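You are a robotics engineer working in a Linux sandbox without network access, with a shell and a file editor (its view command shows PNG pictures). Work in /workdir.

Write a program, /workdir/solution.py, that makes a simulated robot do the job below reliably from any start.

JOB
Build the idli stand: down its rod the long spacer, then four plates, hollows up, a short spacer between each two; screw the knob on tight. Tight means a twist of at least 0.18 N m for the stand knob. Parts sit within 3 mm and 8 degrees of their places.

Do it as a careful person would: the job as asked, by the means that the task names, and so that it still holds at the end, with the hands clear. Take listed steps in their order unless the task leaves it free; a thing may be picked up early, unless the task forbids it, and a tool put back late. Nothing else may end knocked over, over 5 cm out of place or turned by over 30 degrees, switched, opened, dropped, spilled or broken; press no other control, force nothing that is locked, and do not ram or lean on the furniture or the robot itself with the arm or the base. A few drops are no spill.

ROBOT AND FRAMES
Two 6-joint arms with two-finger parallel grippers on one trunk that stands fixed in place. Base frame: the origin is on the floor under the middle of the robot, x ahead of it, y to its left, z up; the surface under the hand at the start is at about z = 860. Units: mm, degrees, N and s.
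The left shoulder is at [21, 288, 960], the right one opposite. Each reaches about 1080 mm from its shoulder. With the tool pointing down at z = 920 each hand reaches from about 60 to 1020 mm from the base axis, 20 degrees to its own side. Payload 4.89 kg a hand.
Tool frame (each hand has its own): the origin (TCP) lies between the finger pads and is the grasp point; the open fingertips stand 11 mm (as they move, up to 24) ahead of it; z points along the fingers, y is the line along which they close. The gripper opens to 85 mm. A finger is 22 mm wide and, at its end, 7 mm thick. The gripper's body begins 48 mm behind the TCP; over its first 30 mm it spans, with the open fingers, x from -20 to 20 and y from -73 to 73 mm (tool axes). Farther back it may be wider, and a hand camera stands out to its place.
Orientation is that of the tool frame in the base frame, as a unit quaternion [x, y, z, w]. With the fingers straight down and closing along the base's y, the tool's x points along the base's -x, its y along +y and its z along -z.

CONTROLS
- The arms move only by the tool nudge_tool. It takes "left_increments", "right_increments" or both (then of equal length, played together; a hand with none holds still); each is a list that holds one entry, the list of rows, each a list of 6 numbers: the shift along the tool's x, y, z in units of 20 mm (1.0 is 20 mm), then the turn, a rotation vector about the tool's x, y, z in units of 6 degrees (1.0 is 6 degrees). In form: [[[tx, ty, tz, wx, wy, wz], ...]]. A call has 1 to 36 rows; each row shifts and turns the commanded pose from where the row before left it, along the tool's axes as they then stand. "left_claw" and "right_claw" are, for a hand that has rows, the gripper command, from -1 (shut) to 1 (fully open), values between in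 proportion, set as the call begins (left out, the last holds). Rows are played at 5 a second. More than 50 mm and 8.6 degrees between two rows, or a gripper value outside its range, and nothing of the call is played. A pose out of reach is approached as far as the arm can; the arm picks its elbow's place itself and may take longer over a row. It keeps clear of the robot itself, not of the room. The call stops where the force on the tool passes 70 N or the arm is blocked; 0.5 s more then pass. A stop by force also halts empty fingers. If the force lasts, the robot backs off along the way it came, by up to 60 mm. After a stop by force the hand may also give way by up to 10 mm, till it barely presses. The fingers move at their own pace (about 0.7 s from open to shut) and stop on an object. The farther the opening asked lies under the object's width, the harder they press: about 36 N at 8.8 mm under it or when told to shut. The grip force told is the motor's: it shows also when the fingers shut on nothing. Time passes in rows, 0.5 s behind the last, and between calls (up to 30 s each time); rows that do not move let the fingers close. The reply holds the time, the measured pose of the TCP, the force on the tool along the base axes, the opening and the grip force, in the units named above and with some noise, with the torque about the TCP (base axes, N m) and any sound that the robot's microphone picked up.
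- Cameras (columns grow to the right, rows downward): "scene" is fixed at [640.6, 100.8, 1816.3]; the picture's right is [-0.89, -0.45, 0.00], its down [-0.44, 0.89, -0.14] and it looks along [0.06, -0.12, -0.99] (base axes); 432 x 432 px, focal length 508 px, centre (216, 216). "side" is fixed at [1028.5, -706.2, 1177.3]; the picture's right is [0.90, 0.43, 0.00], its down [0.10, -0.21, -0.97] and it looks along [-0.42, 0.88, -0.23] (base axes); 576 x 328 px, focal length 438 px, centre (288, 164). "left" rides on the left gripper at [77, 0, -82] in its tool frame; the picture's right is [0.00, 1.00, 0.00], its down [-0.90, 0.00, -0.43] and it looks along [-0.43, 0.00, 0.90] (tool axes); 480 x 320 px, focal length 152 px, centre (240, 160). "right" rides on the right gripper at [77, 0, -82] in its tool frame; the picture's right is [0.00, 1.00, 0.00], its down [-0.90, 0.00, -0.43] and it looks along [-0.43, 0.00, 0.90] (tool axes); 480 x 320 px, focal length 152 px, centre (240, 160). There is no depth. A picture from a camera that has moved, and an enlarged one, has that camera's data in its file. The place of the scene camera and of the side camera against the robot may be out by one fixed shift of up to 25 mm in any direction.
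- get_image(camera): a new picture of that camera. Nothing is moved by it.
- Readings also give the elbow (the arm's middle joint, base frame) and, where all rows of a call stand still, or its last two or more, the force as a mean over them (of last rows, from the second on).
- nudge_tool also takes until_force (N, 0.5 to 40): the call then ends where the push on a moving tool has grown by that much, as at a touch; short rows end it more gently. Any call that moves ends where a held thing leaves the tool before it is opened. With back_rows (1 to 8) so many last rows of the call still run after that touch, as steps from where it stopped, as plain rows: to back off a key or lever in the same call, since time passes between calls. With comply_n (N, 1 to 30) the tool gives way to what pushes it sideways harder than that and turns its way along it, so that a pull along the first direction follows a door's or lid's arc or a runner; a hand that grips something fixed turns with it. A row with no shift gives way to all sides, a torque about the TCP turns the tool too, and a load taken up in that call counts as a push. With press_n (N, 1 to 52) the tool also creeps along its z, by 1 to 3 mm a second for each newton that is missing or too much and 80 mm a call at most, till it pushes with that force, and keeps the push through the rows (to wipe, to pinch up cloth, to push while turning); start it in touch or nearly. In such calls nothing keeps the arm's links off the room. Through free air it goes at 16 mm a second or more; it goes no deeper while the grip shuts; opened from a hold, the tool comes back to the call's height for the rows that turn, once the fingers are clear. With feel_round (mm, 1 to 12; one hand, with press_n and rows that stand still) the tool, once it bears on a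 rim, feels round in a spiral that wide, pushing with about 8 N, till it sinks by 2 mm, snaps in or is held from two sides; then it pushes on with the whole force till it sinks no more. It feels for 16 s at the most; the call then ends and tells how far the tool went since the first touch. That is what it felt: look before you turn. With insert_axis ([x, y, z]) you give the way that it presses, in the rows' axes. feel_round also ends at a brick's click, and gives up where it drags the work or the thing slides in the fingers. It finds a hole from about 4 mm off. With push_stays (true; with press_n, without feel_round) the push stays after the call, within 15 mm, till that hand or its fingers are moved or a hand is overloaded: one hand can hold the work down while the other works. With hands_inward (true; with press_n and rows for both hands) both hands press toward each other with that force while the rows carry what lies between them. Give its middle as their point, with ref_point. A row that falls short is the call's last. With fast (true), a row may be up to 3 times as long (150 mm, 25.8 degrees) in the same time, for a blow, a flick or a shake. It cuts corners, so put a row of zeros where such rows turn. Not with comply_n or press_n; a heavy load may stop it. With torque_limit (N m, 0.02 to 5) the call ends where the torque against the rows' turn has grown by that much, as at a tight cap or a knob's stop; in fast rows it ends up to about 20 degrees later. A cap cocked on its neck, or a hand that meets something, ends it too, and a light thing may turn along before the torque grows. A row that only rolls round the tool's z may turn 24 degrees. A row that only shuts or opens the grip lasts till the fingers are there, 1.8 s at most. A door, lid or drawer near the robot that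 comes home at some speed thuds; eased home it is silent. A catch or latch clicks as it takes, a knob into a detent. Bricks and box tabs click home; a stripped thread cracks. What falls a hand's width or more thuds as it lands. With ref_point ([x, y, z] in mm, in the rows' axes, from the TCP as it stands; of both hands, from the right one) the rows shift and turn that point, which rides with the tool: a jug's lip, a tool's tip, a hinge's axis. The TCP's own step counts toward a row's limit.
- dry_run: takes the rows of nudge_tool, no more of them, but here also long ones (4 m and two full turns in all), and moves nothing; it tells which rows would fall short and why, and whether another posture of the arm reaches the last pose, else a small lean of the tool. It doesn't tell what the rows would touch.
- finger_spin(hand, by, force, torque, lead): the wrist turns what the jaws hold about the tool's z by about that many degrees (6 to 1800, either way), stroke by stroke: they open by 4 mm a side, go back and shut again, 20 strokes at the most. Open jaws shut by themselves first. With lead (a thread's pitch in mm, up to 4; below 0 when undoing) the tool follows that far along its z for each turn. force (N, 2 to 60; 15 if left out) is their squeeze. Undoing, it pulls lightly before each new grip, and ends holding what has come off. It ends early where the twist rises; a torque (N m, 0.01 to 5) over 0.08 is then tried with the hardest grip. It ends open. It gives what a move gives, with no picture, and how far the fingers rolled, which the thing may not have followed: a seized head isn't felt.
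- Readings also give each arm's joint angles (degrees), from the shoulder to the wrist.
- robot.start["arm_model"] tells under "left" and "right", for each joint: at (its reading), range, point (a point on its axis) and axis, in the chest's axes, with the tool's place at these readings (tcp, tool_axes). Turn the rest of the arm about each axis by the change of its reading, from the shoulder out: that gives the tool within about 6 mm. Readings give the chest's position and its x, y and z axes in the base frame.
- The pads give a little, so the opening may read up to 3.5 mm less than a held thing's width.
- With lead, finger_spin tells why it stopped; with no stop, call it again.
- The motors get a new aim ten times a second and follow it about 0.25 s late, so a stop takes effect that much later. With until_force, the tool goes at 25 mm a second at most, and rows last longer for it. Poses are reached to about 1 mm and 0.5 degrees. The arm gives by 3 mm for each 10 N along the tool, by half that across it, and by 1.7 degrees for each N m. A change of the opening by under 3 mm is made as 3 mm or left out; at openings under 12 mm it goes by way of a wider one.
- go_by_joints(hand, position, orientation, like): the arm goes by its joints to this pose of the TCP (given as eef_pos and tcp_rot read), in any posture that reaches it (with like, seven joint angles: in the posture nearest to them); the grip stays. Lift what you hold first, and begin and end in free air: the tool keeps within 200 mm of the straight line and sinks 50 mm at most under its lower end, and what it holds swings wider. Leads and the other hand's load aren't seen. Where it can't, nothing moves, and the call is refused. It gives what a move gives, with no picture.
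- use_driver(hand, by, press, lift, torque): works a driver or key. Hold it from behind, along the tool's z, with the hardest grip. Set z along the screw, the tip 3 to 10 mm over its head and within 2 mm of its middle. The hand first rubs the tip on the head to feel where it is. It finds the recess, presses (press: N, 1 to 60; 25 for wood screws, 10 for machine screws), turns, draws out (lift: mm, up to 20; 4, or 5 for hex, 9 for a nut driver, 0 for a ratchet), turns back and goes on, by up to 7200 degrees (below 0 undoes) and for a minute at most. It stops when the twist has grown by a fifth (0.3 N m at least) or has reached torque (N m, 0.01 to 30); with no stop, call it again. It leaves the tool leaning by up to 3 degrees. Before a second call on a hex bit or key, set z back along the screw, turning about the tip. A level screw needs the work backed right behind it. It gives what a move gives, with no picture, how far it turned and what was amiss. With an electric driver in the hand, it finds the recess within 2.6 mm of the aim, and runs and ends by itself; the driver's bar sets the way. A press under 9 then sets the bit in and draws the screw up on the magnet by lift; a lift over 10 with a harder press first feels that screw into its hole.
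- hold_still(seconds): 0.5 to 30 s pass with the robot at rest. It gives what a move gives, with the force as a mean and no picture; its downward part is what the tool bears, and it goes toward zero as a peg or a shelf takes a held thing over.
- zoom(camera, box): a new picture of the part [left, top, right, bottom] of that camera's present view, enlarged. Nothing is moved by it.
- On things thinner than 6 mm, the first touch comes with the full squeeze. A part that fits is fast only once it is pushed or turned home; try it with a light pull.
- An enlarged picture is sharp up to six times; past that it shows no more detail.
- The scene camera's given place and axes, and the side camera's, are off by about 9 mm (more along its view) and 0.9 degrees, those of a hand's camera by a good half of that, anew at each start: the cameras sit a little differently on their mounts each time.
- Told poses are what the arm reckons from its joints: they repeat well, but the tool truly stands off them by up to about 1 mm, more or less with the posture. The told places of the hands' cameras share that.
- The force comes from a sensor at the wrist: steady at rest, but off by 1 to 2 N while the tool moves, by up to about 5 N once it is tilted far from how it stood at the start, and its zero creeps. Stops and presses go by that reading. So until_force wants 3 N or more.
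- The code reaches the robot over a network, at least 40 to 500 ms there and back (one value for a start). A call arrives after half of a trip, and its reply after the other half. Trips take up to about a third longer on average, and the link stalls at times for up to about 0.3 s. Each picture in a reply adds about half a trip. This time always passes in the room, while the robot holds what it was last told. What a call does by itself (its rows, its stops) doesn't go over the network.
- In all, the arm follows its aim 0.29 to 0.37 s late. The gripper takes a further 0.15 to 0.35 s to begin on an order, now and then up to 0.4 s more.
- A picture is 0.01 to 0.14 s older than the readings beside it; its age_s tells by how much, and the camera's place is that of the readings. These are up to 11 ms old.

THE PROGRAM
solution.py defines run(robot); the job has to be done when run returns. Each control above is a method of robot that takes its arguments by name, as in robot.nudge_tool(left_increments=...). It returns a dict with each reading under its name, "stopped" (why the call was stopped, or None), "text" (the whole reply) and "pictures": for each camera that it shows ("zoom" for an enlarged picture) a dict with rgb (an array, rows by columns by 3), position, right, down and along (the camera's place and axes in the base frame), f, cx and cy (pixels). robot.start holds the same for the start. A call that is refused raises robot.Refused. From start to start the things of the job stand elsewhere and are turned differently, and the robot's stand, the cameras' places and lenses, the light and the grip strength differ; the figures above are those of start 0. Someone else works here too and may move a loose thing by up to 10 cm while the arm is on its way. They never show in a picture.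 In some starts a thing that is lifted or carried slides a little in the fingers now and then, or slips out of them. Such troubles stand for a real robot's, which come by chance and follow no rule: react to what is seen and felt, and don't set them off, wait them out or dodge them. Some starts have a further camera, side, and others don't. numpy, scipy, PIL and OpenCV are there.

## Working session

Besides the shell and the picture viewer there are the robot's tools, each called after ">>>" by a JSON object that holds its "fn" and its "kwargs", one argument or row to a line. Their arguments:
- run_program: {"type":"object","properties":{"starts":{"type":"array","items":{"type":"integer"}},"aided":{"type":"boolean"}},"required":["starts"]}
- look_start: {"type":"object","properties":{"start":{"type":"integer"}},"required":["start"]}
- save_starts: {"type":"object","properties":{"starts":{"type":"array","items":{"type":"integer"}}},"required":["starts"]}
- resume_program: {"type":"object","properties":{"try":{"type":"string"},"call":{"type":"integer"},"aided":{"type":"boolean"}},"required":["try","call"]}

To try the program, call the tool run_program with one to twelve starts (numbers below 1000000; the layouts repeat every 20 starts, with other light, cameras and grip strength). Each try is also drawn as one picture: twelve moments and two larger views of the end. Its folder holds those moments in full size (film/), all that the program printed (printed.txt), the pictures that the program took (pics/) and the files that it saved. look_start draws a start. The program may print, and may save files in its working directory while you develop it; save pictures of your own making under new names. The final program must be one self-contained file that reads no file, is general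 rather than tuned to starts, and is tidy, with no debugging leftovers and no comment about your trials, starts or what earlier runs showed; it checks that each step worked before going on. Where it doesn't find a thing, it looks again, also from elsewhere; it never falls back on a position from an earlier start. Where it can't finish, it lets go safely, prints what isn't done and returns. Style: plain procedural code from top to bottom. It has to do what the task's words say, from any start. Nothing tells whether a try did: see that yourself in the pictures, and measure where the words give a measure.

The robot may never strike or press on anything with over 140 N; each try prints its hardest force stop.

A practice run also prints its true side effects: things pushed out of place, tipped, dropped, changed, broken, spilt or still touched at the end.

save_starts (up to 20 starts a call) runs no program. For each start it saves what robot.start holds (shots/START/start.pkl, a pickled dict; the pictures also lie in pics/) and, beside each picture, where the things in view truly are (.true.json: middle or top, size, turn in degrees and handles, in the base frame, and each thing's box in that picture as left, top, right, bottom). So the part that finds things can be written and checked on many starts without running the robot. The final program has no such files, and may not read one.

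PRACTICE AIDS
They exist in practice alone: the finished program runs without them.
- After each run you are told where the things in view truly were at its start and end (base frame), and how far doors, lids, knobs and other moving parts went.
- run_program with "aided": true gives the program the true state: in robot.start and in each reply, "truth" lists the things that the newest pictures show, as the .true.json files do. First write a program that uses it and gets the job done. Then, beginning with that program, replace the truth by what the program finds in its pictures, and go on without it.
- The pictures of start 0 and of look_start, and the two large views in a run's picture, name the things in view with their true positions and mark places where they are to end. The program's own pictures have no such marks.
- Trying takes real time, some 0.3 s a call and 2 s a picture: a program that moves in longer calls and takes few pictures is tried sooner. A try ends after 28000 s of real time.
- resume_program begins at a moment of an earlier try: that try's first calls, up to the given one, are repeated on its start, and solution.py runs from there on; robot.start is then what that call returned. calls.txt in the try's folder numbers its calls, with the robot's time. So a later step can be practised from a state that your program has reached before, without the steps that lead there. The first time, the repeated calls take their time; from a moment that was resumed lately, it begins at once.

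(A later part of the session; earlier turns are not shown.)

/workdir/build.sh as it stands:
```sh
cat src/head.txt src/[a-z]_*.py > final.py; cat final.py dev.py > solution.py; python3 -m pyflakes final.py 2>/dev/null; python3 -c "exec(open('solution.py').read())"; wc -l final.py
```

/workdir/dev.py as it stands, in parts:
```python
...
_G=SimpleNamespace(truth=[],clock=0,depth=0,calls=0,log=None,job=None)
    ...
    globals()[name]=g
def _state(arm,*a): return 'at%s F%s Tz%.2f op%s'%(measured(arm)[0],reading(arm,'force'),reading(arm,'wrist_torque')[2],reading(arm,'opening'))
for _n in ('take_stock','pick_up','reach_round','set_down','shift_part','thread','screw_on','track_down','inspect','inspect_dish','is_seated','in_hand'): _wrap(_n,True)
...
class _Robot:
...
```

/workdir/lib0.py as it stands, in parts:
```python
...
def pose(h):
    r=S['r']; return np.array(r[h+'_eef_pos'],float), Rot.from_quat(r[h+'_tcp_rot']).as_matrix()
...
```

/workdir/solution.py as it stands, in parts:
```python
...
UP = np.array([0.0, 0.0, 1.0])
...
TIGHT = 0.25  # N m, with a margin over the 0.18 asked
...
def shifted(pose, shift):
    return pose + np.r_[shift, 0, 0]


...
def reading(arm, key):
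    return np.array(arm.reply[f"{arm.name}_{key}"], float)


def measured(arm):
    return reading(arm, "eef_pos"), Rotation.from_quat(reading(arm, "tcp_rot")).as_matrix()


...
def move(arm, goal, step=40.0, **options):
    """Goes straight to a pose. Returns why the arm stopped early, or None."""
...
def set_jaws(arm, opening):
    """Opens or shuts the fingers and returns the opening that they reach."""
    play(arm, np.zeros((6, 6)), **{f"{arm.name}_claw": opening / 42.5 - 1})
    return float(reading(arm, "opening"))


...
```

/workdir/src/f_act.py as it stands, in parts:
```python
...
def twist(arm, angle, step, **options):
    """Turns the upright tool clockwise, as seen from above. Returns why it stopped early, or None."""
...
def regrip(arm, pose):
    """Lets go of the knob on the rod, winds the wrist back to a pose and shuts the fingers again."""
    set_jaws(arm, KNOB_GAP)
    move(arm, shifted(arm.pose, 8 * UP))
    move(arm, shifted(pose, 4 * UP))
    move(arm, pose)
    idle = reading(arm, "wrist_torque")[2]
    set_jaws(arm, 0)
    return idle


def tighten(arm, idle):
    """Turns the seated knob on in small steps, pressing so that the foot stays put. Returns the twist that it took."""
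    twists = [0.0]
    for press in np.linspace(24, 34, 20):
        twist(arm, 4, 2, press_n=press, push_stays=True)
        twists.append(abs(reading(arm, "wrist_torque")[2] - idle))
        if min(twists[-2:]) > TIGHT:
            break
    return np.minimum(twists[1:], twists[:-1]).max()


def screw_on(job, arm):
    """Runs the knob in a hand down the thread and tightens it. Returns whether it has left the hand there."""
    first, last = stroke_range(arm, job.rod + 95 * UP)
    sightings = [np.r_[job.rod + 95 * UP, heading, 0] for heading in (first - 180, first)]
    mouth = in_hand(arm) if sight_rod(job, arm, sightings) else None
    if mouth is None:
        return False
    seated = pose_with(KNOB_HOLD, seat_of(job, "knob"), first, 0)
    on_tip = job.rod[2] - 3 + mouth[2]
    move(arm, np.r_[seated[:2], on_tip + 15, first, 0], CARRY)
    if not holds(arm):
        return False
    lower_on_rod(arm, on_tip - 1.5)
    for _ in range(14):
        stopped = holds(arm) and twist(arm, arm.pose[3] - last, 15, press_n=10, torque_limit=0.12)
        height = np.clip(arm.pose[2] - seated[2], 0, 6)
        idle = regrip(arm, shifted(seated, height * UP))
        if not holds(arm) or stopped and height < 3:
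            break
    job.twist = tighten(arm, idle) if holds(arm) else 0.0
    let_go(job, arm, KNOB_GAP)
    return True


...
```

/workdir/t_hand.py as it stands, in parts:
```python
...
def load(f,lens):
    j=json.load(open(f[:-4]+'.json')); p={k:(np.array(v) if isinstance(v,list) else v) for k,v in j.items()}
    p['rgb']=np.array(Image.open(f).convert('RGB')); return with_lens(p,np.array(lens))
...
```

```bash
cd /workdir; ls runs | tail -8; for s in 40 60; do echo == $s; grep -n -A75 "> screw_on" runs/016_start$s/log.txt | cut -c1-170 | tail -62; done
```

```text
015_start54
015_start58
016_start40
016_start41
016_start43
016_start51
016_start60
016_start78
== 40
278: 417   992 > screw_on  left
279- 421  1003   - fit_near rod = rod@[ 749.    49.6 1021.5] lean0.0 fit0.77 (err[ 0.  -0.4  0.3] T0)  
280- 421  1003   > in_hand left
281- 422  1003     - fit_near knob = knob@[ 748.3   50.  1095.7] lean2.7 fit1.02 (err[-0.7  0.  -1.3] T0)  
282- 422  1003   < in_hand = [-1.5 -0.4 35.3]  
283- 424  1007   - feel [ 749.    49.5 1045.3  -40.     0. ] = 6.99 at[ 749.3   49.3 1052.3] F[1.2 0.1 1.3] Tz0.03 op28.8 
284- 424  1007   - lower_on_rod 1052.31 = -0.01 at[ 749.3   49.3 1052.3] F[1.2 0.1 1.3] Tz0.03 op28.8 
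285- 425  1013   - twist 315.00 = None at[ 749.4   49.7 1050.7] F[1.1 0.3 9.1] Tz0.06 op28.8 
286- 431  1030   - regrip [ 749.    49.6 1050.7  -40.     0. ] = 0.04 at[ 749.4   49.2 1050.3] F[1.  0.5 1.2] Tz0.01 op28.8 
287- 432  1035   - twist 315.00 = None at[ 749.2   49.6 1049.5] F[ 1.1  0.4 11. ] Tz0.05 op28.8 
288- 438  1052   - regrip [ 749.    49.6 1049.5  -40.     0. ] = 0.04 at[ 749.6   49.3 1048.8] F[0.6 0.7 1.5] Tz0.03 op28.8 
289- 439  1057   - twist 315.00 = None at[ 749.    49.8 1048. ] F[1.1 0.9 9.7] Tz0.06 op28.8 
290- 445  1074   - regrip [ 749.    49.6 1048.   -40.     0. ] = 0.02 at[ 749.    49.6 1047.6] F[0.9 0.9 0.7] Tz0.01 op28.8 
291- 446  1080   - twist 315.00 = None at[ 749.    49.5 1046.2] F[0.5 1.7 9.7] Tz0.06 op28.8 
292- 452  1097   - regrip [ 749.    49.6 1047.2  -40.     0. ] = 0.04 at[ 749.1   49.7 1048.5] F[1.3 1.1 0.6] Tz0.04 op28.8 
293- 453  1102   - twist 315.00 = None at[ 748.8   49.5 1046.8] F[ 0.5  1.3 10. ] Tz0.06 op28.8 
294- 459  1119   - regrip [ 749.    49.6 1047.2  -40.     0. ] = 0.04 at[ 748.8   49.7 1045.8] F[1.5 0.8 1.2] Tz0.03 op28.8 
295- 460  1124   - twist 315.00 = None at[ 748.6   49.4 1044.9] F[-0.4  1.7  9.8] Tz0.06 op28.8 
296- 466  1142   - regrip [ 749.    49.6 1047.2  -40.     0. ] = 0.03 at[ 748.5   49.5 1046.9] F[1.3 0.7 1. ] Tz0.04 op28.8 
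297- 467  1147   - twist 315.00 = stopped in row 20 (left hand): the torque grew by the amount at[ 748.8   48.8 1045.7] F[0.5 0.  0.9] Tz-0.03 op28.8 
298- 473  1163   - regrip [ 749.    49.6 1047.2  -40.     0. ] = 0.04 at[ 748.7   49.1 1046.6] F[2.  1.1 1.2] Tz0.03 op28.8 
299- 474  1164   - twist 4 = None at[ 748.9   49.3 1046.4] F[ 0.4  1.5 20.6] Tz0.19 op28.8 
300- 475  1165   - twist 4 = None at[ 748.9   49.3 1046.1] F[-1.1  1.6 22.8] Tz0.19 op28.8 
301- 476  1166   - twist 4 = None at[ 748.8   49.3 1045.2] F[-0.6  1.5 23. ] Tz0.17 op28.8 
302- 477  1167   - twist 4 = None at[ 748.8   49.1 1043.4] F[ 0.3  1.6 23.6] Tz0.18 op28.8 
303- 478  1168   - twist 4 = None at[ 749.2   49.1 1041.7] F[ 0.3  0.8 21.7] Tz0.19 op28.8 
304- 479  1169   - twist 4 = None at[ 749.2   48.8 1040.5] F[ 0.1 -0.9 25.2] Tz0.25 op28.4 
305- 480  1170   - twist 4 = None at[ 749.2   48.8 1040. ] F[-0.2 -0.3 27.1] Tz0.23 op28.4 
306- 481  1172   - twist 4 = None at[ 749.3   49.1 1039.6] F[-0.5 -0.2 27.2] Tz0.26 op28.4 
307- 482  1173   - twist 4 = None at[ 749.4   49.  1039.3] F[-0.5  1.2 27. ] Tz0.28 op28.4 
308- 483  1174   - twist 4 = None at[ 749.1   49.  1038.4] F[-0.8  1.6 26.8] Tz0.18 op28.4 
309- 484  1175   - twist 4 = None at[ 749.4   48.8 1035.9] F[ 0.   0.9 23.9] Tz0.23 op28.8 
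310- 485  1176   - twist 4 = None at[ 749.4   49.  1032.8] F[-0.7  2.3 24.1] Tz0.15 op28.4 
311- 486  1177   - twist 4 = None at[ 749.4   49.1 1030.4] F[ 1.6  1.9 26.3] Tz0.18 op28.4 
312- 487  1178   - twist 4 = None at[ 749.3   48.9 1029.1] F[ 1.9 -1.1 27.8] Tz0.26 op28.1 
313- 488  1180   - twist 4 = None at[ 749.2   48.8 1026.8] F[ 0.9  2.  27.7] Tz0.15 op28.4 
314- 489  1181   - twist 4 = None at[ 749.3   48.9 1023.8] F[ 1.9  1.2 26.3] Tz0.14 op28.4 
315- 490  1182   - twist 4 = None at[ 749.2   48.9 1023.7] F[ 2.7 -0.7 30.7] Tz0.18 op28.4 
316- 491  1183   - twist 4 = None at[ 749.2   48.9 1023.6] F[ 3.3 -0.8 33.2] Tz0.20 op28.4 
317- 492  1184   - twist 4 = None at[ 749.2   48.9 1023.6] F[ 3.3 -1.3 32.8] Tz0.22 op28.4 
318- 493  1185   - twist 4 = None at[ 749.2   48.9 1023.6] F[ 2.9 -1.  33.1] Tz0.25 op28.4 
319- 493  1185   - tighten 0.04 = 0.22 at[ 749.2   48.9 1023.6] F[ 2.9 -1.  33.1] Tz0.25 op28.4 
320- 495  1189   - feel [ 749.2   48.9 1058.6 -119.7    0. ] = 35.34 at[ 749.5   48.8 1021.9] F[1.2 0.3 3.3] Tz0.03 op41.9 
321- 496  1190 < screw_on = True  
322- 496  1190 > is_seated  knob
323- 506  1212   - fit_near knob = knob@[ 749.5   48.8 1025. ] lean0.0 fit0.98 (err[ 0.5 -0.2 -1. ] T0)  
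324- 506  1212 < is_seated = True  
325- 506  1212 > set_down  left
326- 506  1212 < set_down = None  
327- 508  1219 > set_down  right
328- 508  1219 < set_down = None  
== 60
274: 402  1007 > screw_on  left
275- 406  1018   - fit_near rod = rod@[ 749.9   50.4 1021. ] lean0.0 fit0.84 (err[-0.1 -0.6 -0.2] T0)  
276- 406  1018   > in_hand left
277- 407  1018     - fit_near knob = knob@[ 750.6   50.1 1096.7] lean6.4 fit0.98 (err[ 0.6  0.1 -0.3] T1)  
278- 407  1018   < in_hand = [-0.7 -1.7 33.5]  
279- 409  1022   - feel [ 749.9   50.3 1043.   -40.     0. ] = 7.95 at[ 749.6   50.4 1050.9] F[-0.9 -0.4  0.8] Tz-0.02 op28.9 
280- 409  1022   - lower_on_rod 1049.95 = 0.95 at[ 749.6   50.4 1050.9] F[-0.9 -0.4  0.8] Tz-0.02 op28.9 
281- 410  1027   - twist 315.00 = None at[ 749.6   50.6 1049.7] F[-0.4 -0.1  9.4] Tz0.00 op28.9 
282- 416  1046   - regrip [ 749.9   50.4 1049.7  -40.     0. ] = -0.04 at[ 749.8   50.2 1049.4] F[-0.4 -0.9  1. ] Tz-0.01 op28.9 
283- 417  1051   - twist 315.00 = None at[ 749.8   50.6 1048.2] F[-0.3 -0.7 10.1] Tz0.00 op28.9 
284- 423  1069   - regrip [ 749.9   50.4 1048.2  -40.     0. ] = -0.01 at[ 749.8   50.3 1048.1] F[-0.9 -1.1  1.1] Tz-0.05 op28.9 
285- 424  1074   - twist 315.00 = None at[ 749.9   50.4 1047. ] F[-0.8 -0.6  9.1] Tz0.00 op28.9 
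286- 430  1092   - regrip [ 749.9   50.4 1047.   -40.     0. ] = -0.03 at[ 749.8   50.6 1046.4] F[-0.9 -1.3  1.1] Tz-0.03 op28.9 
287- 431  1097   - twist 315.00 = None at[ 750.    50.6 1045.7] F[-1.9  0.4 10.6] Tz0.00 op28.9 
288- 437  1115   - regrip [ 749.9   50.4 1046.7  -40.     0. ] = -0.02 at[ 749.8   50.5 1047.3] F[-0.2 -1.2  3. ] Tz-0.03 op28.9 
289- 438  1120   - twist 315.00 = None at[ 749.7   50.6 1046.2] F[-0.6 -0.2  9.3] Tz0.02 op28.9 
290- 444  1139   - regrip [ 749.9   50.4 1046.7  -40.     0. ] = -0.04 at[ 749.9   50.5 1046. ] F[-0.8 -1.3  1.3] Tz-0.05 op28.9 
291- 445  1145   - twist 315.00 = None at[ 749.7   50.5 1044.9] F[-0.8 -0.3 10.3] Tz0.00 op28.9 
292- 451  1163   - regrip [ 749.9   50.4 1046.7  -40.     0. ] = -0.04 at[ 749.8   50.4 1046.2] F[-0.8 -0.1  1.1] Tz-0.05 op28.9 
293- 452  1168   - twist 315.00 = stopped in row 21 (left hand): the torque grew by the amount at[ 750.3   50.4 1044.6] F[0.1 0.  1.5] Tz-0.12 op28.9 
294- 458  1186   - regrip [ 749.9   50.4 1046.7  -40.     0. ] = -0.02 at[ 750.2   50.7 1048.2] F[-0.8 -0.2  1.2] Tz-0.03 op28.3 
295- 459  1187   - twist 4 = None at[ 750.    50.7 1048.1] F[-1.2  0.2 20.8] Tz0.18 op28.9 
296- 460  1188   - twist 4 = None at[ 749.9   50.7 1048. ] F[-1.5  0.8 24.3] Tz0.19 op28.9 
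297- 461  1189   - twist 4 = None at[ 749.9   50.4 1047.5] F[-1.5  0.5 25. ] Tz0.21 op28.9 
298- 462  1190   - twist 4 = None at[ 749.9   50.3 1046.2] F[-1.8  0.3 24.2] Tz0.16 op28.9 
299- 463  1192   - twist 4 = None at[ 750.3   50.3 1044.5] F[-1.5  0.1 22.2] Tz0.03 op28.9 
300- 464  1193   - twist 4 = None at[ 750.4   50.1 1043.5] F[-1.5  0.3 24.8] Tz0.23 op28.3 
301- 465  1194   - twist 4 = None at[ 750.3   50.1 1043.1] F[-1.9  0.7 25.5] Tz0.24 op28.3 
302- 466  1196   - twist 4 = None at[ 750.3   49.8 1041.7] F[-1.9  0.7 26.2] Tz0.14 op28.9 
303- 467  1197   - twist 4 = None at[ 750.2   49.7 1038.9] F[ 0.5 -0.3 23. ] Tz0.13 op28.9 
304- 468  1198   - twist 4 = None at[ 750.3   49.9 1036.1] F[-1.7  0.2 24.1] Tz0.05 op28.9 
305- 469  1199   - twist 4 = None at[ 750.5   49.7 1034.4] F[-2.3 -1.7 25.8] Tz0.16 op28.3 
306- 470  1201   - twist 4 = None at[ 750.4   49.8 1033.1] F[-2.2  0.3 27.2] Tz0.23 op28.3 
307- 471  1202   - twist 4 = None at[ 750.4   49.6 1030. ] F[-2.   0.3 25.3] Tz0.07 op28.3 
308- 472  1203   - twist 4 = None at[ 750.6   49.8 1026.7] F[-2.3  1.2 24.9] Tz0.05 op28.3 
309- 473  1204   - twist 4 = None at[ 750.3   50.1 1023.1] F[ 0.8 -2.5 26.7] Tz0.07 op28.3 
310- 474  1206   - twist 4 = None at[ 750.3   50.1 1022.9] F[ 0.3 -1.8 31.5] Tz0.14 op28.3 
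311- 475  1207   - twist 4 = None at[ 750.3   50.1 1022.9] F[ 0.  -2.3 32.3] Tz0.15 op28.3 
312- 476  1208   - twist 4 = None at[ 750.3   50.1 1022.9] F[-3. -1. 32.] Tz0.14 op28.3 
313- 477  1209   - twist 4 = None at[ 750.3   50.1 1022.8] F[-2.5  1.2 31.8] Tz0.15 op28.3 
314- 478  1211   - twist 4 = None at[ 750.3   50.1 1022.8] F[-2.9  0.6 33.4] Tz0.16 op28.3 
315- 478  1211   - tighten -0.02 = 0.25 at[ 750.3   50.1 1022.8] F[-2.9  0.6 33.4] Tz0.16 op28.3 
316- 480  1216   !! STOP stopped in row 6 (left hand): the held thing left the tool; the commanded pose is now the measured one
317- 480  1216   - feel [ 750.3   50.1 1057.8 -119.2    0. ] = 28.20 at[ 750.3   50.4 1029.6] F[-0.2 -0.3  0.3] Tz-0.05 op38.7 
318- 481  1217 < screw_on = True  
319- 481  1217 > is_seated  knob
320- 490  1238   - fit_near knob = knob@[ 750.4   50.5 1024.8] lean0.0 fit0.94 (err[-0.6 -0.5 -1.2] T0)  
321- 490  1238 < is_seated = True  
322- 490  1238 > set_down  left
323- 490  1238 < set_down = None  
324- 491  1245 > set_down  right
325- 491  1245 < set_down = None  
```

```bash
cd /workdir && for s in 43 40 41 51 60 78; do echo == $s; grep -E "STOP|\|  |< pick_up = False|< reach_round = False|> shift_part|> take_stock|< in_hand = None|< is_seated = False|< thread = False|> inspect_dish" runs/016_start$s/log.txt | cut -c1-170; done
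```

```text
== 43
   6    12 > take_stock 
 138   290   !! STOP stopped in row 19 (right hand): the held thing left the tool; the commanded pose is now the measured one
 273   574   !! STOP stopped in row 8 (left hand): the held thing left the tool; the commanded pose is now the measured one
 274   577 < pick_up = False  
 349   747   !! STOP stopped in row 6 (left hand): the held thing left the tool; the commanded pose is now the measured one
 350   750 < pick_up = False  
 388   834 > shift_part  knob@[ 635.5 -210.4  873.6] lean177.1 fit1.09 (err[-0.5  0.6 -0.4] T180)
 393   852     < reach_round = False  
 396   858   < pick_up = False  
 402   866     > take_stock 
 446   928 > shift_part  knob@[ 559.9 -199.2  873.5] lean178.0 fit1.13 (err[-0.1 -0.2 -0.5] T180)
 469   987 > shift_part  knob@[ 536.2 -116.5  874.5] lean93.2 fit1.27 (err[-0.8  0.5  0.5] T93)
== 40
   6    12 > take_stock 
 382   900 > shift_part  knob@[ 730.3 -201.9  882.5] lean0.0 fit1.38 (err[ 0.3 -0.9  0.5] T0)
== 41
   6    12 > take_stock 
 372   890 > shift_part  knob@[ 754.5 -162.4  881.8] lean0.0 fit1.35 (err[-0.5 -0.4 -0.2] T0)
== 51
   6    14 > take_stock 
 377   994 > shift_part  knob@[ 767.1 -155.3  881.8] lean0.0 fit1.29 (err[ 0.1 -0.3 -0.2] T0)
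== 60
   6    13 > take_stock 
 367   909 > shift_part  knob@[ 730.1 -200.   882. ] lean0.0 fit1.36 (err[ 0.1  1.  -0. ] T0)
 480  1216   !! STOP stopped in row 6 (left hand): the held thing left the tool; the commanded pose is now the measured one
== 78
   6    13 > take_stock 
 133   329   !! STOP stopped in row 8 (right hand): the held thing left the tool; the commanded pose is now the measured one
 134   332 < pick_up = False  
 143   357   > take_stock 
 247   596 > shift_part  long spacer@[781.3  83.2 875.7] lean88.4 fit1.38 (err[-0.7 -0.8  0.7] T90)
 310   772   !! STOP stopped in row 5 (left hand): the held thing left the tool; the commanded pose is now the measured one
 311   776 < pick_up = False  
 487  1243   !! STOP stopped in row 5 (left hand): the held thing left the tool; the commanded pose is now the measured one
 488  1246 < pick_up = False  
 536  1377   !! STOP stopped in row 6 (right hand): the held thing left the tool; the commanded pose is now the measured one
 537  1380 < pick_up = False  
 581  1496 > shift_part  knob@[767.1 -36.  882.1] lean0.0 fit1.46 (err[ 0.1 -0.   0.1] T0)
```

```bash
cd /workdir && for s in 43 41 51 78; do echo == $s; grep -E "twist 4 |tighten" runs/016_start$s/log.txt | sed 's/.*at\[/[/' | cut -c1-100; done; sed -n 452,462p runs/016_start60/calls.txt | cut -c1-200; cat e8.py; python3 -c "
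import json,glob
print(json.load(open(glob.glob('shots/0/pics/*side.true.json')[0])))" | cut -c1-900
```

```text
== 43
[ 700.1  100.  1048.1] F[-1.1  1.3 21.5] Tz0.20 op28.4 
[ 700.2  100.1 1048.1] F[-1.6  1.5 24.2] Tz0.22 op28.4 
[ 700.2  100.1 1048. ] F[-2.   0.9 24.1] Tz0.23 op28.4 
[ 700.2  100.1 1048. ] F[-2.1  1.5 23.7] Tz0.29 op28.4 
[ 700.3  100.  1048. ] F[-2.9  1.7 26.7] Tz0.34 op28.4 
[ 700.3  100.  1048. ] F[-2.9  1.7 26.7] Tz0.34 op28.4 
== 41
[ 750.    49.3 1047.7] F[-1.1  0.6 19.3] Tz0.24 op28.8 
[ 749.9   49.3 1046.6] F[-0.7  0.3 22.8] Tz0.22 op28.8 
[ 750.2   49.3 1045. ] F[-0.6  0.8 23.1] Tz0.15 op28.8 
[ 750.1   49.3 1044.6] F[-0.6 -1.7 24.6] Tz0.27 op28.5 
[ 749.7   49.1 1044.2] F[-0.8 -1.6 25.7] Tz0.27 op28.5 
[ 749.7   49.1 1044.2] F[-0.8 -1.6 25.7] Tz0.27 op28.5 
== 51
[ 749.3   99.3 1045.2] F[-0.5  0.5 21.4] Tz0.21 op28.5 
[ 749.4   99.2 1045. ] F[ 0.1  0.7 23. ] Tz0.23 op28.5 
[ 749.3   99.4 1045. ] F[-0.3  1.2 25.8] Tz0.27 op28.5 
[ 749.3   99.3 1044.9] F[-0.3  1.3 24.4] Tz0.28 op28.5 
[ 749.3   99.2 1044.7] F[ 0.   0.8 26.3] Tz0.32 op28.5 
[ 749.3   99.3 1044.6] F[ 0.3  1.  25.1] Tz0.35 op28.9 
[ 749.3   99.3 1044.6] F[ 0.3  1.  25.1] Tz0.35 op28.9 
== 78
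[ 750.8  199.6 1045.9] F[-1.1  0.8 19.8] Tz0.25 op28.8 
[ 750.8  199.7 1045.8] F[-1.8  0.8 23.7] Tz0.26 op28.8 
[ 750.8  199.7 1045.8] F[-1.8  0.8 23.7] Tz0.26 op28.8 
452 1168.1 s nudge_tool
453 1170.6 s nudge_tool
454 1171.8 s nudge_tool
455 1179.9 s nudge_tool
456 1181.6 s nudge_tool
457 1182.8 s nudge_tool
458 1185.5 s nudge_tool
459 1186.7 s nudge_tool
460 1188.0 s nudge_tool
461 1189.3 s nudge_tool
462 1190.5 s nudge_tool
def run(robot):
    job=SimpleNamespace(arms=[make_arm(robot,n) for n in ('left','right')],counter=860.)
    T=robot.start['truth']
    F=np.array([t['centre'] for t in T if 'foot' in t['name']][0]); B=np.array([F[0]+75,F[1],860.])
    D={'B':B,'start':robot.start['pictures'],'views':{},'close':{}}
    T={(t['name'],tuple(t['centre'])):t for t in T}
    for arm in job.arms:
        s=arm.side; V=[]
        for dx,dy,hd,tl in ((-150,200,150,0),(-50,120,100,15),(-130,0,70,40),(30,100,55,25),(-170,230,45,5)):
            p=viewing_pose(job,arm,B+[dx,-s*dy,0],s*hd,tl)
            st=travel(job,arm,p)
            r=robot.get_image(camera=arm.name)
            for t in r['truth']: T[(t['name'],tuple(t['centre']))]=t
            V.append((r['pictures'][arm.name],zoomed(arm,[120,5,360,165])))
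            pl,ax=measured(arm); pc=r['pictures'][arm.name]; np.set_printoptions(precision=2); print(arm.name,p,pl-p[:3],'mount',ax.T@(pc['position']-pl),'cam-vs-cmd',pc['position']-p[:3]-tool_axes(*p[3:])@[77,0,-82],r.get(arm.name+'_eef_pos'),st)
        D['views'][arm.name]=V
    D['truth']=list(T.values())
    pickle.dump(D,open('survey.pkl','wb'))
{'time_s': 0.0, 'things': [{'name': 'long spacer', 'centre': [775.0, -40.0, 881.0], 'size': [16.0, 16.0, 26.0], 'yaw': -90.0, 'tilt': 0, 'foot_top_z': [868.0, 894.0], 'box': [317, 214, 327, 232]}, {'name': 'idli plate', 'centre': [750.0, 225.0, 880.0], 'size': [138.0, 135.0, 24.0], 'yaw': -90.0, 'tilt': 0, 'foot_top_z': [868.0, 892.0], 'box': [323, 173, 385, 192]}, {'name': 'short spacer', 'centre': [732.0, -90.0, 875.0], 'size': [16.0, 16.0, 14.0], 'yaw': -52.0, 'tilt': 0, 'foot_top_z': [868.0, 882.0], 'box': [282, 227, 291, 238]}, {'name': 'idli plate', 'centre': [907.0, 229.0, 880.0], 'size': [138.0, 135.0, 24.0], 'yaw': -177.0, 'tilt': 0, 'foot_top_z': [868.0, 892.0], 'box': [392, 180, 460, 204]}, {'name': 'short spacer', 'centre': [723.0, -152.0, 875.0], 'size': [16.0, 16.0, 14.0], 'yaw': -132.0, 'tilt': 0, 'foot_top_z': [868.0, 882.0], 'box': [259, 239, 269, 252]}, {'name': 'idli p
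```

```bash
cd /workdir && cat > e10.py <<'EOF'
import numpy as np
from scipy.spatial.transform import Rotation
np.set_printoptions(precision=2,suppress=True)
def run(robot):
    def go(rows,**k): return robot.nudge_tool(left_increments=[np.array(rows,float).tolist()],**k)
    def hd(r): A=Rotation.from_quat(r['left_tcp_rot']).as_matrix(); return np.degrees(np.arctan2(A[1,0],A[0,0]))
    def truth():
        T={}
        for c in ('left',):
            for t in robot.get_image(camera=c)['truth']:
                if 'knob' in t['name'] or 'foot' in t['name'] or ('plate' in t['name'] and t['centre'][2]>990): T[t['name'][-5:]]=t['yaw']
        return T
    def show(tag,r,t=False): print(tag,'z%.1f h%.1f Fz%.1f Tz%.3f op%.1f ff%.1f'%(r['left_eef_pos'][2],hd(r),r['left_force'][2],r['left_wrist_torque'][2],r['left_opening'],r['left_finger_force']),truth() if t else '',r['stopped'] or '')
    Z=[0]*6
    r=robot.hold_still(seconds=1); show('idle',r,True); h0=hd(r); z0=1046.5
    for N in (8,13,17,21):
        for k in range(8):
            r=go([[0,0,0,0,0,2/6]]*2+[Z]*3,press_n=N,push_stays=True); show('N%d'%N,r,k%2)
        r=go([Z]*6,left_claw=0.0); show('open',r)
        d=(hd(r)-h0+180)%360-180
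        r=go([[0,0,(r['left_eef_pos'][2]-z0)/20/5,0,0,d/6/5]]*5+[Z]*3); show('back',r)
        r=go([Z]*8,left_claw=-1); show('shut',r,True)
    for k in range(10):
        r=go([[0,0,0,0,0,-1.5/6]]*2+[Z]*3,press_n=17,push_stays=True); show('undo',r,k%2)
    r=go([Z]*6,left_claw=0.0)
EOF
cp e10.py solution.py
```

```text
(no output)
```

>>> {"fn": "resume_program", "kwargs": {
  "try": "016_start60",
  "call": 458,
  "aided": true
}}

```text
start 60: the program ran to its end; ended at 1302 s after 82 calls; force stops 0; side effects: none; picture: runs/017_start60/film.png
truly, at the start (base frame, mm): long spacer middle [775.0, -40.0, 881.0], turned -90.0 degrees; idli plate middle [750.0, 225.0, 880.0], turned -90.0 degrees; short spacer middle [732.0, -90.0, 875.0], turned -52.0 degrees; idli plate middle [907.0, 229.0, 880.0], turned -177.0 degrees; short spacer middle [723.0, -152.0, 875.0], turned -132.0 degrees; idli plate middle [900.0, 50.0, 880.0], turned -40.0 degrees; short spacer middle [722.0, -26.0, 875.0], turned -104.0 degrees; idli plate middle [900.0, -125.0, 880.0], turned -15.0 degrees; stand knob middle [730.0, -201.0, 882.0], turned 51.0 degrees; coconut half middle [740.0, -390.0, 885.0], turned -90.0 degrees; peanut meal bowl middle [700.0, -490.0, 879.0], turned -90.0 degrees; idli stand foot middle [750.0, 50.0, 944.0], turned -90.0 degrees; coconut scraper crank middle [960.0, -327.0, 970.0], turned to 0.0 degrees (shut 0.0, open 360.0)
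truly, at the end (base frame, mm): long spacer middle [753.0, 51.0, 893.0], turned -167.0 degrees; idli plate middle [753.0, 51.0, 940.0], turned -153.0 degrees; short spacer middle [752.0, 52.0, 959.0], turned -123.0 degrees; idli plate middle [752.0, 51.0, 1000.0], turned 72.0 degrees; short spacer middle [753.0, 51.0, 989.0], turned 161.0 degrees; idli plate middle [753.0, 51.0, 910.0], turned -109.0 degrees; short spacer middle [752.0, 51.0, 929.0], turned 176.0 degrees; idli plate middle [753.0, 51.0, 970.0], turned -122.0 degrees; stand knob middle [752.0, 51.0, 1026.0], turned -33.0 degrees; idli stand foot middle [752.0, 51.0, 944.0], turned -159.0 degrees; blue parts board middle [825.0, 50.0, 864.0], turned -90.0 degrees; coffee mill crank middle [1080.0, -110.0, 974.0], turned to 0.0 degrees (shut 0.0, open 360.0); rolling pin middle [850.0, 385.0, 879.0], turned -90.0 degrees; bowl of roasted peanuts middle [1140.0, 100.0, 875.0], turned -90.0 degrees; coconut scraper crank middle [960.0, -327.0, 970.0], turned to 0.0 degrees (shut 0.0, open 360.0); peanut meal bowl middle [700.0, -490.0, 879.0], turned -90.0 degrees
truly, parts that move: coconut scraper crank turns from 0 (shut) to 360 (open) degrees: 0 at the start, 0 to 0 on the way, 0 at the end; lime press lever turns from 0 (shut) to 100 (open) degrees: 100 at the start, 100 to 100 on the way, 100 at the end; coffee mill crank turns from 0 (shut) to 360 (open) degrees: 0 at the start, 0 to 0 on the way, 0 at the end; puri press lid turns from 0 (shut) to 100 (open) degrees: 100 at the start, 100 to 100 on the way, 100 at the end
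f0.2  
back z1047.3 h-39.5 Fz0.3 Tz-0.060 op42.4 ff0.1  
shut z1047.2 h-39.4 Fz0.1 Tz-0.030 op28.9 ff28.9 {'plate': 90.0, ' knob': -15.0, ' foot': -141.0} 
N17 z1047.1 h-43.1 Fz16.4 Tz0.130 op28.3 ff28.8  
N17 z1047.0 h-46.9 Fz18.2 Tz0.160 op28.3 ff29.5 {'plate': 88.0, ' knob': -21.0, ' foot': -144.0} 
N17 z1046.9 h-51.2 Fz16.6 Tz0.170 op28.3 ff29.2  
N17 z1046.8 h-55.1 Fz16.2 Tz0.140 op28.3 ff28.7 {'plate': 82.0, ' knob': -28.0, ' foot': -149.0} 
N17 z1046.8 h-59.1 Fz16.7 Tz0.150 op28.3 ff28.7  
N17 z1046.6 h-63.1 Fz18.1 Tz0.140 op28.3 ff28.6 {'plate': 76.0, ' knob': -36.0, ' foot': -155.0} 
N17 z1046.6 h-67.3 Fz16.5 Tz0.150 op28.3 ff29.0  
N17 z1046.6 h-71.2 Fz16.5 Tz0.130 op28.3 ff28.4 {'plate': 68.0, ' knob': -44.0, ' foot': -162.0} 
open z1037.6 h-71.4 Fz0.9 Tz-0.050 op42.4 ff0.1  
back z1046.2 h-40.0 Fz0.1 Tz-0.050 op42.4 ff0.1  
shut z1046.2 h-40.0 Fz0.3 Tz-0.060 op28.9 ff29.0 {'plate': 68.0, ' knob': -44.0, ' foot': -163.0} 
N21 z1046.0 h-43.6 Fz19.5 Tz0.190 op28.9 ff28.9  
N21 z1044.3 h-47.8 Fz19.6 Tz-0.010 op28.9 ff28.6 {'plate': 66.0, ' knob': -47.0, ' foot': -165.0} 
N21 z1043.2 h-51.8 Fz19.6 Tz0.060 op28.9 ff28.8  
N21 z1042.5 h-55.5 Fz21.5 Tz0.180 op28.3 ff28.8 {'plate': 66.0, ' knob': -47.0, ' foot': -165.0} 
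N21 z1042.0 h-59.3 Fz21.8 Tz0.190 op28.3 ff29.3  
N21 z1041.4 h-63.6 Fz21.3 Tz0.160 op28.9 ff28.8 {'plate': 64.0, ' knob': -50.0, ' foot': -167.0} 
N21 z1040.4 h-67.8 Fz22.1 Tz0.120 op28.9 ff28.7  
N21 z1039.4 h-71.6 Fz19.8 Tz0.090 op28.9 ff28.9 {'plate': 63.0, ' knob': -50.0, ' foot': -167.0} 
open z1027.8 h-72.0 Fz0.7 Tz-0.040 op42.9 ff0.1  
back z1046.1 h-39.6 Fz-0.1 Tz-0.040 op42.9 ff0.1  
shut z1046.2 h-39.6 Fz0.2 Tz-0.020 op28.9 ff28.9 {'plate': 63.0, ' knob': -50.0, ' foot': -167.0} 
undo z1046.1 h-37.2 Fz15.9 Tz-0.240 op28.9 ff29.0  
undo z1046.2 h-34.2 Fz16.3 Tz-0.210 op28.9 ff28.6 {'plate': 67.0, ' knob': -45.0, ' foot': -164.0} 
undo z1046.2 h-31.1 Fz18.2 Tz-0.190 op28.9 ff28.9  
undo z1046.1 h-28.2 Fz16.5 Tz-0.220 op28.9 ff29.0 {'plate': 70.0, ' knob': -39.0, ' foot': -160.0} 
undo z1046.1 h-25.2 Fz16.6 Tz-0.210 op28.9 ff28.3  
undo z1046.0 h-23.5 Fz16.5 Tz-0.220 op28.9 ff28.3 {'plate': 71.0, ' knob': -34.0, ' foot': -160.0} 
undo z1046.0 h-23.1 Fz16.5 Tz-0.150 op28.9 ff28.9  
undo z1045.9 h-23.0 Fz16.8 Tz-0.030 op28.9 ff29.0 {'plate': 71.0, ' knob': -34.0, ' foot': -160.0} 
undo z1046.5 h-22.6 Fz18.2 Tz-0.080 op28.9 ff28.8  
undo z1046.3 h-22.4 Fz18.3 Tz-0.010 op28.9 ff28.5 {'plate': 72.0, ' knob': -33.0, ' foot': -159.0}
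```

```bash
cd /workdir && head -32 runs/017_start60/printed.txt | cut -c1-150; ls runs | head -40 | tr '\n' ' '; cat e4.py | head -70
```

```text
idle z1048.4 h-39.7 Fz1.3 Tz-0.030 op28.3 ff28.5 {'plate': 140.0, ' knob': 47.0, ' foot': -93.0} 
N8 z1048.4 h-43.3 Fz7.8 Tz0.120 op28.3 ff28.7  
N8 z1048.1 h-47.2 Fz8.2 Tz0.080 op28.3 ff28.8 {'plate': 134.0, ' knob': 39.0, ' foot': -99.0} 
N8 z1048.1 h-51.4 Fz7.8 Tz0.080 op28.3 ff29.0  
N8 z1048.1 h-55.5 Fz7.8 Tz0.020 op28.3 ff29.1 {'plate': 126.0, ' knob': 31.0, ' foot': -107.0} 
N8 z1048.0 h-59.6 Fz8.1 Tz0.010 op28.9 ff29.2  
N8 z1048.1 h-63.1 Fz7.8 Tz0.070 op28.9 ff29.4 {'plate': 120.0, ' knob': 23.0, ' foot': -113.0} 
N8 z1048.1 h-67.2 Fz7.9 Tz0.110 op28.9 ff28.4  
N8 z1048.1 h-71.3 Fz9.1 Tz0.040 op28.9 ff28.8 {'plate': 112.0, ' knob': 15.0, ' foot': -121.0} 
open z1043.8 h-71.7 Fz0.4 Tz-0.040 op42.4 ff0.0  
back z1046.2 h-39.8 Fz0.6 Tz-0.050 op42.4 ff0.1  
shut z1046.3 h-39.8 Fz0.9 Tz-0.040 op28.9 ff29.1 {'plate': 112.0, ' knob': 15.0, ' foot': -121.0} 
N13 z1046.3 h-43.4 Fz13.2 Tz0.120 op28.9 ff28.7  
N13 z1046.3 h-47.0 Fz13.4 Tz0.140 op28.9 ff28.3 {'plate': 110.0, ' knob': 8.0, ' foot': -123.0} 
N13 z1046.5 h-51.3 Fz13.1 Tz0.150 op28.9 ff28.3  
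N13 z1046.4 h-55.3 Fz13.1 Tz0.140 op28.9 ff28.6 {'plate': 104.0, ' knob': 0.0, ' foot': -128.0} 
N13 z1046.4 h-59.2 Fz13.2 Tz0.130 op28.9 ff28.8  
N13 z1046.3 h-63.3 Fz13.1 Tz0.050 op28.9 ff29.3 {'plate': 97.0, ' knob': -8.0, ' foot': -135.0} 
N13 z1046.1 h-67.2 Fz13.0 Tz0.130 op28.9 ff28.9  
N13 z1046.1 h-71.2 Fz13.6 Tz0.140 op28.9 ff28.6 {'plate': 91.0, ' knob': -15.0, ' foot': -141.0} 
open z1039.1 h-71.8 Fz0.8 Tz-0.040 op42.4 ff0.2  
back z1047.3 h-39.5 Fz0.3 Tz-0.060 op42.4 ff0.1  
shut z1047.2 h-39.4 Fz0.1 Tz-0.030 op28.9 ff28.9 {'plate': 90.0, ' knob': -15.0, ' foot': -141.0} 
N17 z1047.1 h-43.1 Fz16.4 Tz0.130 op28.3 ff28.8  
N17 z1047.0 h-46.9 Fz18.2 Tz0.160 op28.3 ff29.5 {'plate': 88.0, ' knob': -21.0, ' foot': -144.0} 
N17 z1046.9 h-51.2 Fz16.6 Tz0.170 op28.3 ff29.2  
N17 z1046.8 h-55.1 Fz16.2 Tz0.140 op28.3 ff28.7 {'plate': 82.0, ' knob': -28.0, ' foot': -149.0} 
N17 z1046.8 h-59.1 Fz16.7 Tz0.150 op28.3 ff28.7  
N17 z1046.6 h-63.1 Fz18.1 Tz0.140 op28.3 ff28.6 {'plate': 76.0, ' knob': -36.0, ' foot': -155.0} 
N17 z1046.6 h-67.3 Fz16.5 Tz0.150 op28.3 ff29.0  
N17 z1046.6 h-71.2 Fz16.5 Tz0.130 op28.3 ff28.4 {'plate': 68.0, ' knob': -44.0, ' foot': -162.0} 
open z1037.6 h-71.4 Fz0.9 Tz-0.050 op42.4 ff0.1  
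003_start14 003_start3 004_start14 005_start3 006_start3 007_start6 008_start6 009_start6 010_start6 011_start0 011_start1 011_start2 011_start4 011_start5 011_start7 012_start0 012_start14 012_start4 013_start20 013_start23 013_start24 013_start25 013_start32 013_start34 013_start37 013_start38 014_start5 014_start6 015_start40 015_start41 015_start43 015_start44 015_start51 015_start52 015_start54 015_start58 016_start40 016_start41 016_start43 016_start51 def fine(robot,h,p,R,tol=0.25):
    for i in range(4):
        r=goto(robot,h,p,R,settle=1)
        e=pose(h)[0]-p; a=np.degrees(Rot.from_matrix(pose(h)[1].T@R).magnitude())
        print('     fine',e.round(1),round(a,2))
        if abs(e).max()<tol: break
    return r
def look(robot,cam='scene'):
    return robot.get_image(camera=cam)
def run(robot):
    np.set_printoptions(precision=1,suppress=True)
    r=note(robot.start); Z=868
    T=lambda n:[np.array(t['centre']) for t in truth(r,n)]
    F=T('idli stand foot')[0]; K=T('stand knob')[0]
    plates=sorted(T('idli plate'),key=lambda c:abs(c[1]-F[1])); shorts=sorted(T('short spacer'),key=lambda c:np.linalg.norm(c-F))
    seq=[('long',T('long spacer')[0])]
    for i in range(4): seq+=[('plate',plates[i])]+([('short',shorts[i])] if i<3 else [])
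    top=876; side={'left':-1,'right':1}
    home={'left':np.array([480,330,1120.]),'right':np.array([480,-330,1120.])}
    for h in home:
        goto(robot,h,home[h],tool_R(side[h]*110,0)); goto(robot,h,home[h],tool_R(side[h]*60,45))
    for i,(kind,c) in enumerate(seq):
        tilt=50 if kind=='long' else 45
        zc={'long':12,'plate':13,'short':1.5}[kind]; dia=18 if kind=='plate' else 16
        bottom={'long':0,'plate':9,'short':0}[kind]
        obs=[(0,0,5000,Z),(K[0],K[1],15,Z+28)]+[(q[0],q[1],69 if k=='plate' else 8,Z+{'plate':20,'long':26,'short':14}[k]) for k,q in seq[i+1:]]
        stand=[(F[0],F[1],3,1021),(F[0],F[1],69 if i>1 else 48,top)]
        best=None
        for h in side:
            picks=[];puts=[]
            for az in range(-120,121,10):
                R=tool_R(az,tilt); g=grip_pose([c[0],c[1],Z+zc],R)
                v,q=quality(h,g,R,40,obs+stand); v2,q2=quality(h,g+[0,0,180],R,40,obs+stand)
                if q is not None and q2 is not None and q[6]>0: picks.append((min(v,v2,15)+min(q[3],60)/10-abs(q[6]-140)/20,az,v))
                g=grip_pose([F[0],F[1],top+zc-bottom],R)
                v,q=quality(h,g,R,40,obs); v2,q2=quality(h,g+[0,0,170],R,40,obs)
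                if q is not None and q2 is not None and q[6]>0: puts.append((min(v,v2,15)+min(q[3],60)/10-abs(q[6]-140)/20,az,v))
            if picks and puts:
                cand=(max(picks)[0]+max(puts)[0],h,max(picks),max(puts))
                if best is None or cand>best: best=cand
        _,h,pk,pt=best; print(kind,c,h,np.array(pk),np.array(pt))
        R=tool_R(pk[1],tilt); g=grip_pose([c[0],c[1],Z+zc],R)
        goto(robot,h,[g[0],g[1],1090],R,claw=40/42.5-1)
        fine(robot,h,g+[0,0,35],R)
        zoomat(robot,h,c,50)
        rr=goto(robot,h,g,R,step=5,until_force=5,settle=0)
        rr=goto(robot,h,pose(h)[0],R,claw=-1,settle=5);show(rr,h,'grip')
        g=pose(h)[0]
        rr=goto(robot,h,g+[0,0,175],R,step=20,settle=3);show(rr,h,'lifted')
        R2=tool_R(pt[1],tilt); G=grip_pose([F[0],F[1],1021+zc-bottom],R2)
        u=rz(pt[1])[:,0]
        goto(robot,h,G+[0,0,20]-90*u,R2,step=20,turn=5)
        z=zoomat(robot,h,[F[0],F[1],1021],50)
        fine(robot,h,G+[0,0,4],R2)
        z=zoomat(robot,h,[F[0],F[1],1040],50)
        zoomat(robot,'side',[F[0],F[1],1030],120)
        print('   ',[(t['name'],t['centre'],t.get('tilt')) for t in look(robot,h)['truth'] if np.hypot(*(np.array(t['centre'])-F)[:2])<20])
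        rr=goto(robot,h,G+[0,0,-20],R2,step=3,until_force=4,settle=0);show(rr,h,'enter')
        if not rr['stopped']:
            rr=goto(robot,h,G+[0,0,top-1021-8],R2,step=5,until_force=4,settle=0);show(rr,h,'seat')
        seat=pose(h)[0][2]-G[2]+1021; print('  seat z',seat,'expected',top)
        zoomat(robot,'side',[F[0],F[1],960],200)
        rr=goto(robot,h,pose(h)[0],R2,claw=34/42.5-1,settle=4)
        rr=goto(robot,h,pose(h)[0]-60*R2[:,2],R2,step=15,until_force=6)
        rr=goto(robot,h,np.r_[pose(h)[0][:2],1100],R2,step=30)
        tt=[t for t in look(robot,h)['truth'] if np.hypot(*(np.array(t['centre'])-F)[:2])<20]
        print('   ',[(t['name'],t['centre'],t.get('tilt'),t.get('yaw')) for t in tt])
        top=max(t['foot_top_z'][1] for t in tt if t['name'] in('idli plate','long spacer','short spacer'))
        F=np.array([t for t in tt if 'foot' in t['name']][0]['centre']) if any('foot' in t['name'] for t in tt) else F
        goto(robot,h,home[h],tool_R(side[h]*60,45))
```

```bash
cd /workdir && python3 - <<'EOF'
s=open('src/f_act.py').read()
a=s.index("def tighten("); b=s.index("def screw_on(")
s=s[:a]+'''def tighten(arm, idle):
    """Turns the seated knob on in small steps. Returns the twist that it took in two steps running.
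    The hand presses down so that the foot stays put, about as hard as it can without sliding down the knob."""
    height, press, twists = arm.pose[2], min(0.8 * reading(arm, "finger_force"), 24), [0.0]
    while len(twists) < 45 and min(twists[-2:]) < TIGHT:
        twist(arm, 4, 2, press_n=press, push_stays=True)
        twists.append(abs(reading(arm, "wrist_torque")[2] - idle))
        press += 0.4
        if arm.pose[2] < height - 4:
            regrip(arm, np.r_[arm.pose[:2], height, arm.pose[3:]])
            press -= 2
    return np.minimum(twists[1:], twists[:-1]).max()


'''+s[b:]
s=s.replace('''    """Lets go of the knob on the rod, winds the wrist back to a pose and shuts the fingers again."""''','''    """Lets go of the knob on the rod, goes to a pose and shuts the fingers again. Returns the idle torque reading."""''')
s=s.replace('''    for _ in range(14):
        stopped''','''    idle = []
    for _ in range(14):
        stopped''')
s=s.replace("        idle = regrip(arm, shifted(seated, height * UP))","        idle.append(regrip(arm, shifted(seated, height * UP)))")
s=s.replace("tighten(arm, idle) if holds","tighten(arm, np.mean(idle)) if holds")
open('src/f_act.py','w').write(s)
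s=open('dev.py').read()
s=s.replace("'at%s F%s Tz%.2f op%s'%(measured(arm)[0],reading(arm,'force'),reading(arm,'wrist_torque')[2],reading(arm,'opening'))","'at%s F%s Tz%.2f op%s G%s'%(measured(arm)[0],reading(arm,'force'),reading(arm,'wrist_torque')[2],reading(arm,'opening'),reading(arm,'finger_force'))")
open('dev.py','w').write(s)
EOF
sh build.sh
cat > e11.py <<'EOF'

def run(robot):
    _G.log=open('log.txt','w'); R=_Robot(robot)
    arm=SimpleNamespace(robot=R,name='left',side=-1,reply=robot.hold_still(seconds=1),load=None)
    place,arm.axes=measured(arm); arm.pose=np.r_[place,np.degrees(np.arctan2(arm.axes[1,0],arm.axes[0,0])),0]
    idle=np.mean([robot.hold_still(seconds=0.5)['left_wrist_torque'][2] for _ in range(6)])
    def truth(): return {t['name'][-5:]:t['yaw'] for t in robot.get_image(camera='left')['truth'] if 'knob' in t['name'] or 'foot' in t['name']}
    print(idle,truth()); print(tighten(arm,idle),_G.calls); set_jaws(arm,42); print(truth()); move(arm,shifted(arm.pose,60*UP))
EOF
cat e11.py >> solution.py
```

```text
1234 final.py
```

>>> {"fn": "resume_program", "kwargs": {
  "try": "016_start60",
  "call": 458,
  "aided": true
}}

```text
start 60: the program ran to its end; ended at 1218 s after 24 calls; force stops 0; side effects: none; picture: runs/018_start60/film.png
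truly, at the start (base frame, mm): long spacer middle [775.0, -40.0, 881.0], turned -90.0 degrees; idli plate middle [750.0, 225.0, 880.0], turned -90.0 degrees; short spacer middle [732.0, -90.0, 875.0], turned -52.0 degrees; idli plate middle [907.0, 229.0, 880.0], turned -177.0 degrees; short spacer middle [723.0, -152.0, 875.0], turned -132.0 degrees; idli plate middle [900.0, 50.0, 880.0], turned -40.0 degrees; short spacer middle [722.0, -26.0, 875.0], turned -104.0 degrees; idli plate middle [900.0, -125.0, 880.0], turned -15.0 degrees; stand knob middle [730.0, -201.0, 882.0], turned 51.0 degrees; coconut half middle [740.0, -390.0, 885.0], turned -90.0 degrees; peanut meal bowl middle [700.0, -490.0, 879.0], turned -90.0 degrees; idli stand foot middle [750.0, 50.0, 944.0], turned -90.0 degrees; coconut scraper crank middle [960.0, -327.0, 970.0], turned to 0.0 degrees (shut 0.0, open 360.0)
truly, at the end (base frame, mm): idli plate middle [750.0, 50.0, 940.0], turned -89.0 degrees; idli plate middle [750.0, 50.0, 1000.0], turned 137.0 degrees; idli plate middle [751.0, 50.0, 910.0], turned -45.0 degrees; idli plate middle [751.0, 50.0, 970.0], turned -58.0 degrees; stand knob middle [750.0, 50.0, 1026.0], turned 29.0 degrees; idli stand foot middle [750.0, 50.0, 944.0], turned -96.0 degrees; blue parts board middle [825.0, 50.0, 864.0], turned -90.0 degrees; coffee mill crank middle [1080.0, -110.0, 974.0], turned to 0.0 degrees (shut 0.0, open 360.0); rolling pin middle [850.0, 385.0, 879.0], turned -90.0 degrees; peanut meal bowl middle [700.0, -490.0, 879.0], turned -90.0 degrees; lime press lever middle [1155.0, 230.0, 1167.0], turned to 100.0 degrees (shut 0.0, open 100.0); coconut scraper crank middle [960.0, -327.0, 970.0], turned to 0.0 degrees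 (shut 0.0, open 360.0)
truly, parts that move: coconut scraper crank turns from 0 (shut) to 360 (open) degrees: 0 at the start, 0 to 0 on the way, 0 at the end; coffee mill crank turns from 0 (shut) to 360 (open) degrees: 0 at the start, 0 to 0 on the way, 0 at the end; lime press lever turns from 0 (shut) to 100 (open) degrees: 100 at the start, 100 to 100 on the way, 100 at the end
-0.023333333333333334 {' knob': 47.0, ' foot': -93.0}
0.2733333333333333 13
{' knob': 29.0, ' foot': -96.0}
```

```bash
cd /workdir && d=$(ls -d runs/*_start60 | tail -1); grep -E "twist 4 |tighten|regrip|STOP" $d/log.txt | sed 's/.*- \(twist\|regrip\|tighten\).*at\[/\1 [/' | cut -c1-100
```

```text
twist [ 750.    50.6 1048.3] F[-1.5  0.4 19.5] Tz0.19 op28.3 G28.8 
twist [ 749.9   50.5 1048.2] F[-1.7  0.8 23.4] Tz0.20 op28.9 G28.7 
twist [ 749.9   50.6 1048.2] F[-2.   0.5 24.7] Tz0.24 op28.9 G28.3 
twist [ 750.2   50.3 1047.6] F[-1.   0.4 22.4] Tz0.14 op28.9 G29.0 
twist [ 750.3   50.4 1046.4] F[-1.4  0.1 22.9] Tz0.19 op28.9 G28.8 
twist [ 750.2   50.3 1045. ] F[-1.7  0.5 21.1] Tz0.00 op28.9 G28.2 
twist [ 750.3   50.2 1044.1] F[-1.   0.1 23.7] Tz0.26 op28.3 G29.2 
regrip [ 750.2   50.  1048.8] F[ 0.8 -0.4  1.2] Tz-0.04 op28.3 G29.0 
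twist [ 749.9   49.7 1048.7] F[-1.4 -1.6 20.6] Tz0.25 op28.3 G28.7 
tighten [ 749.9   49.7 1048.7] F[-1.4 -1.6 20.6] Tz0.25 op28.3 G28.7 
```

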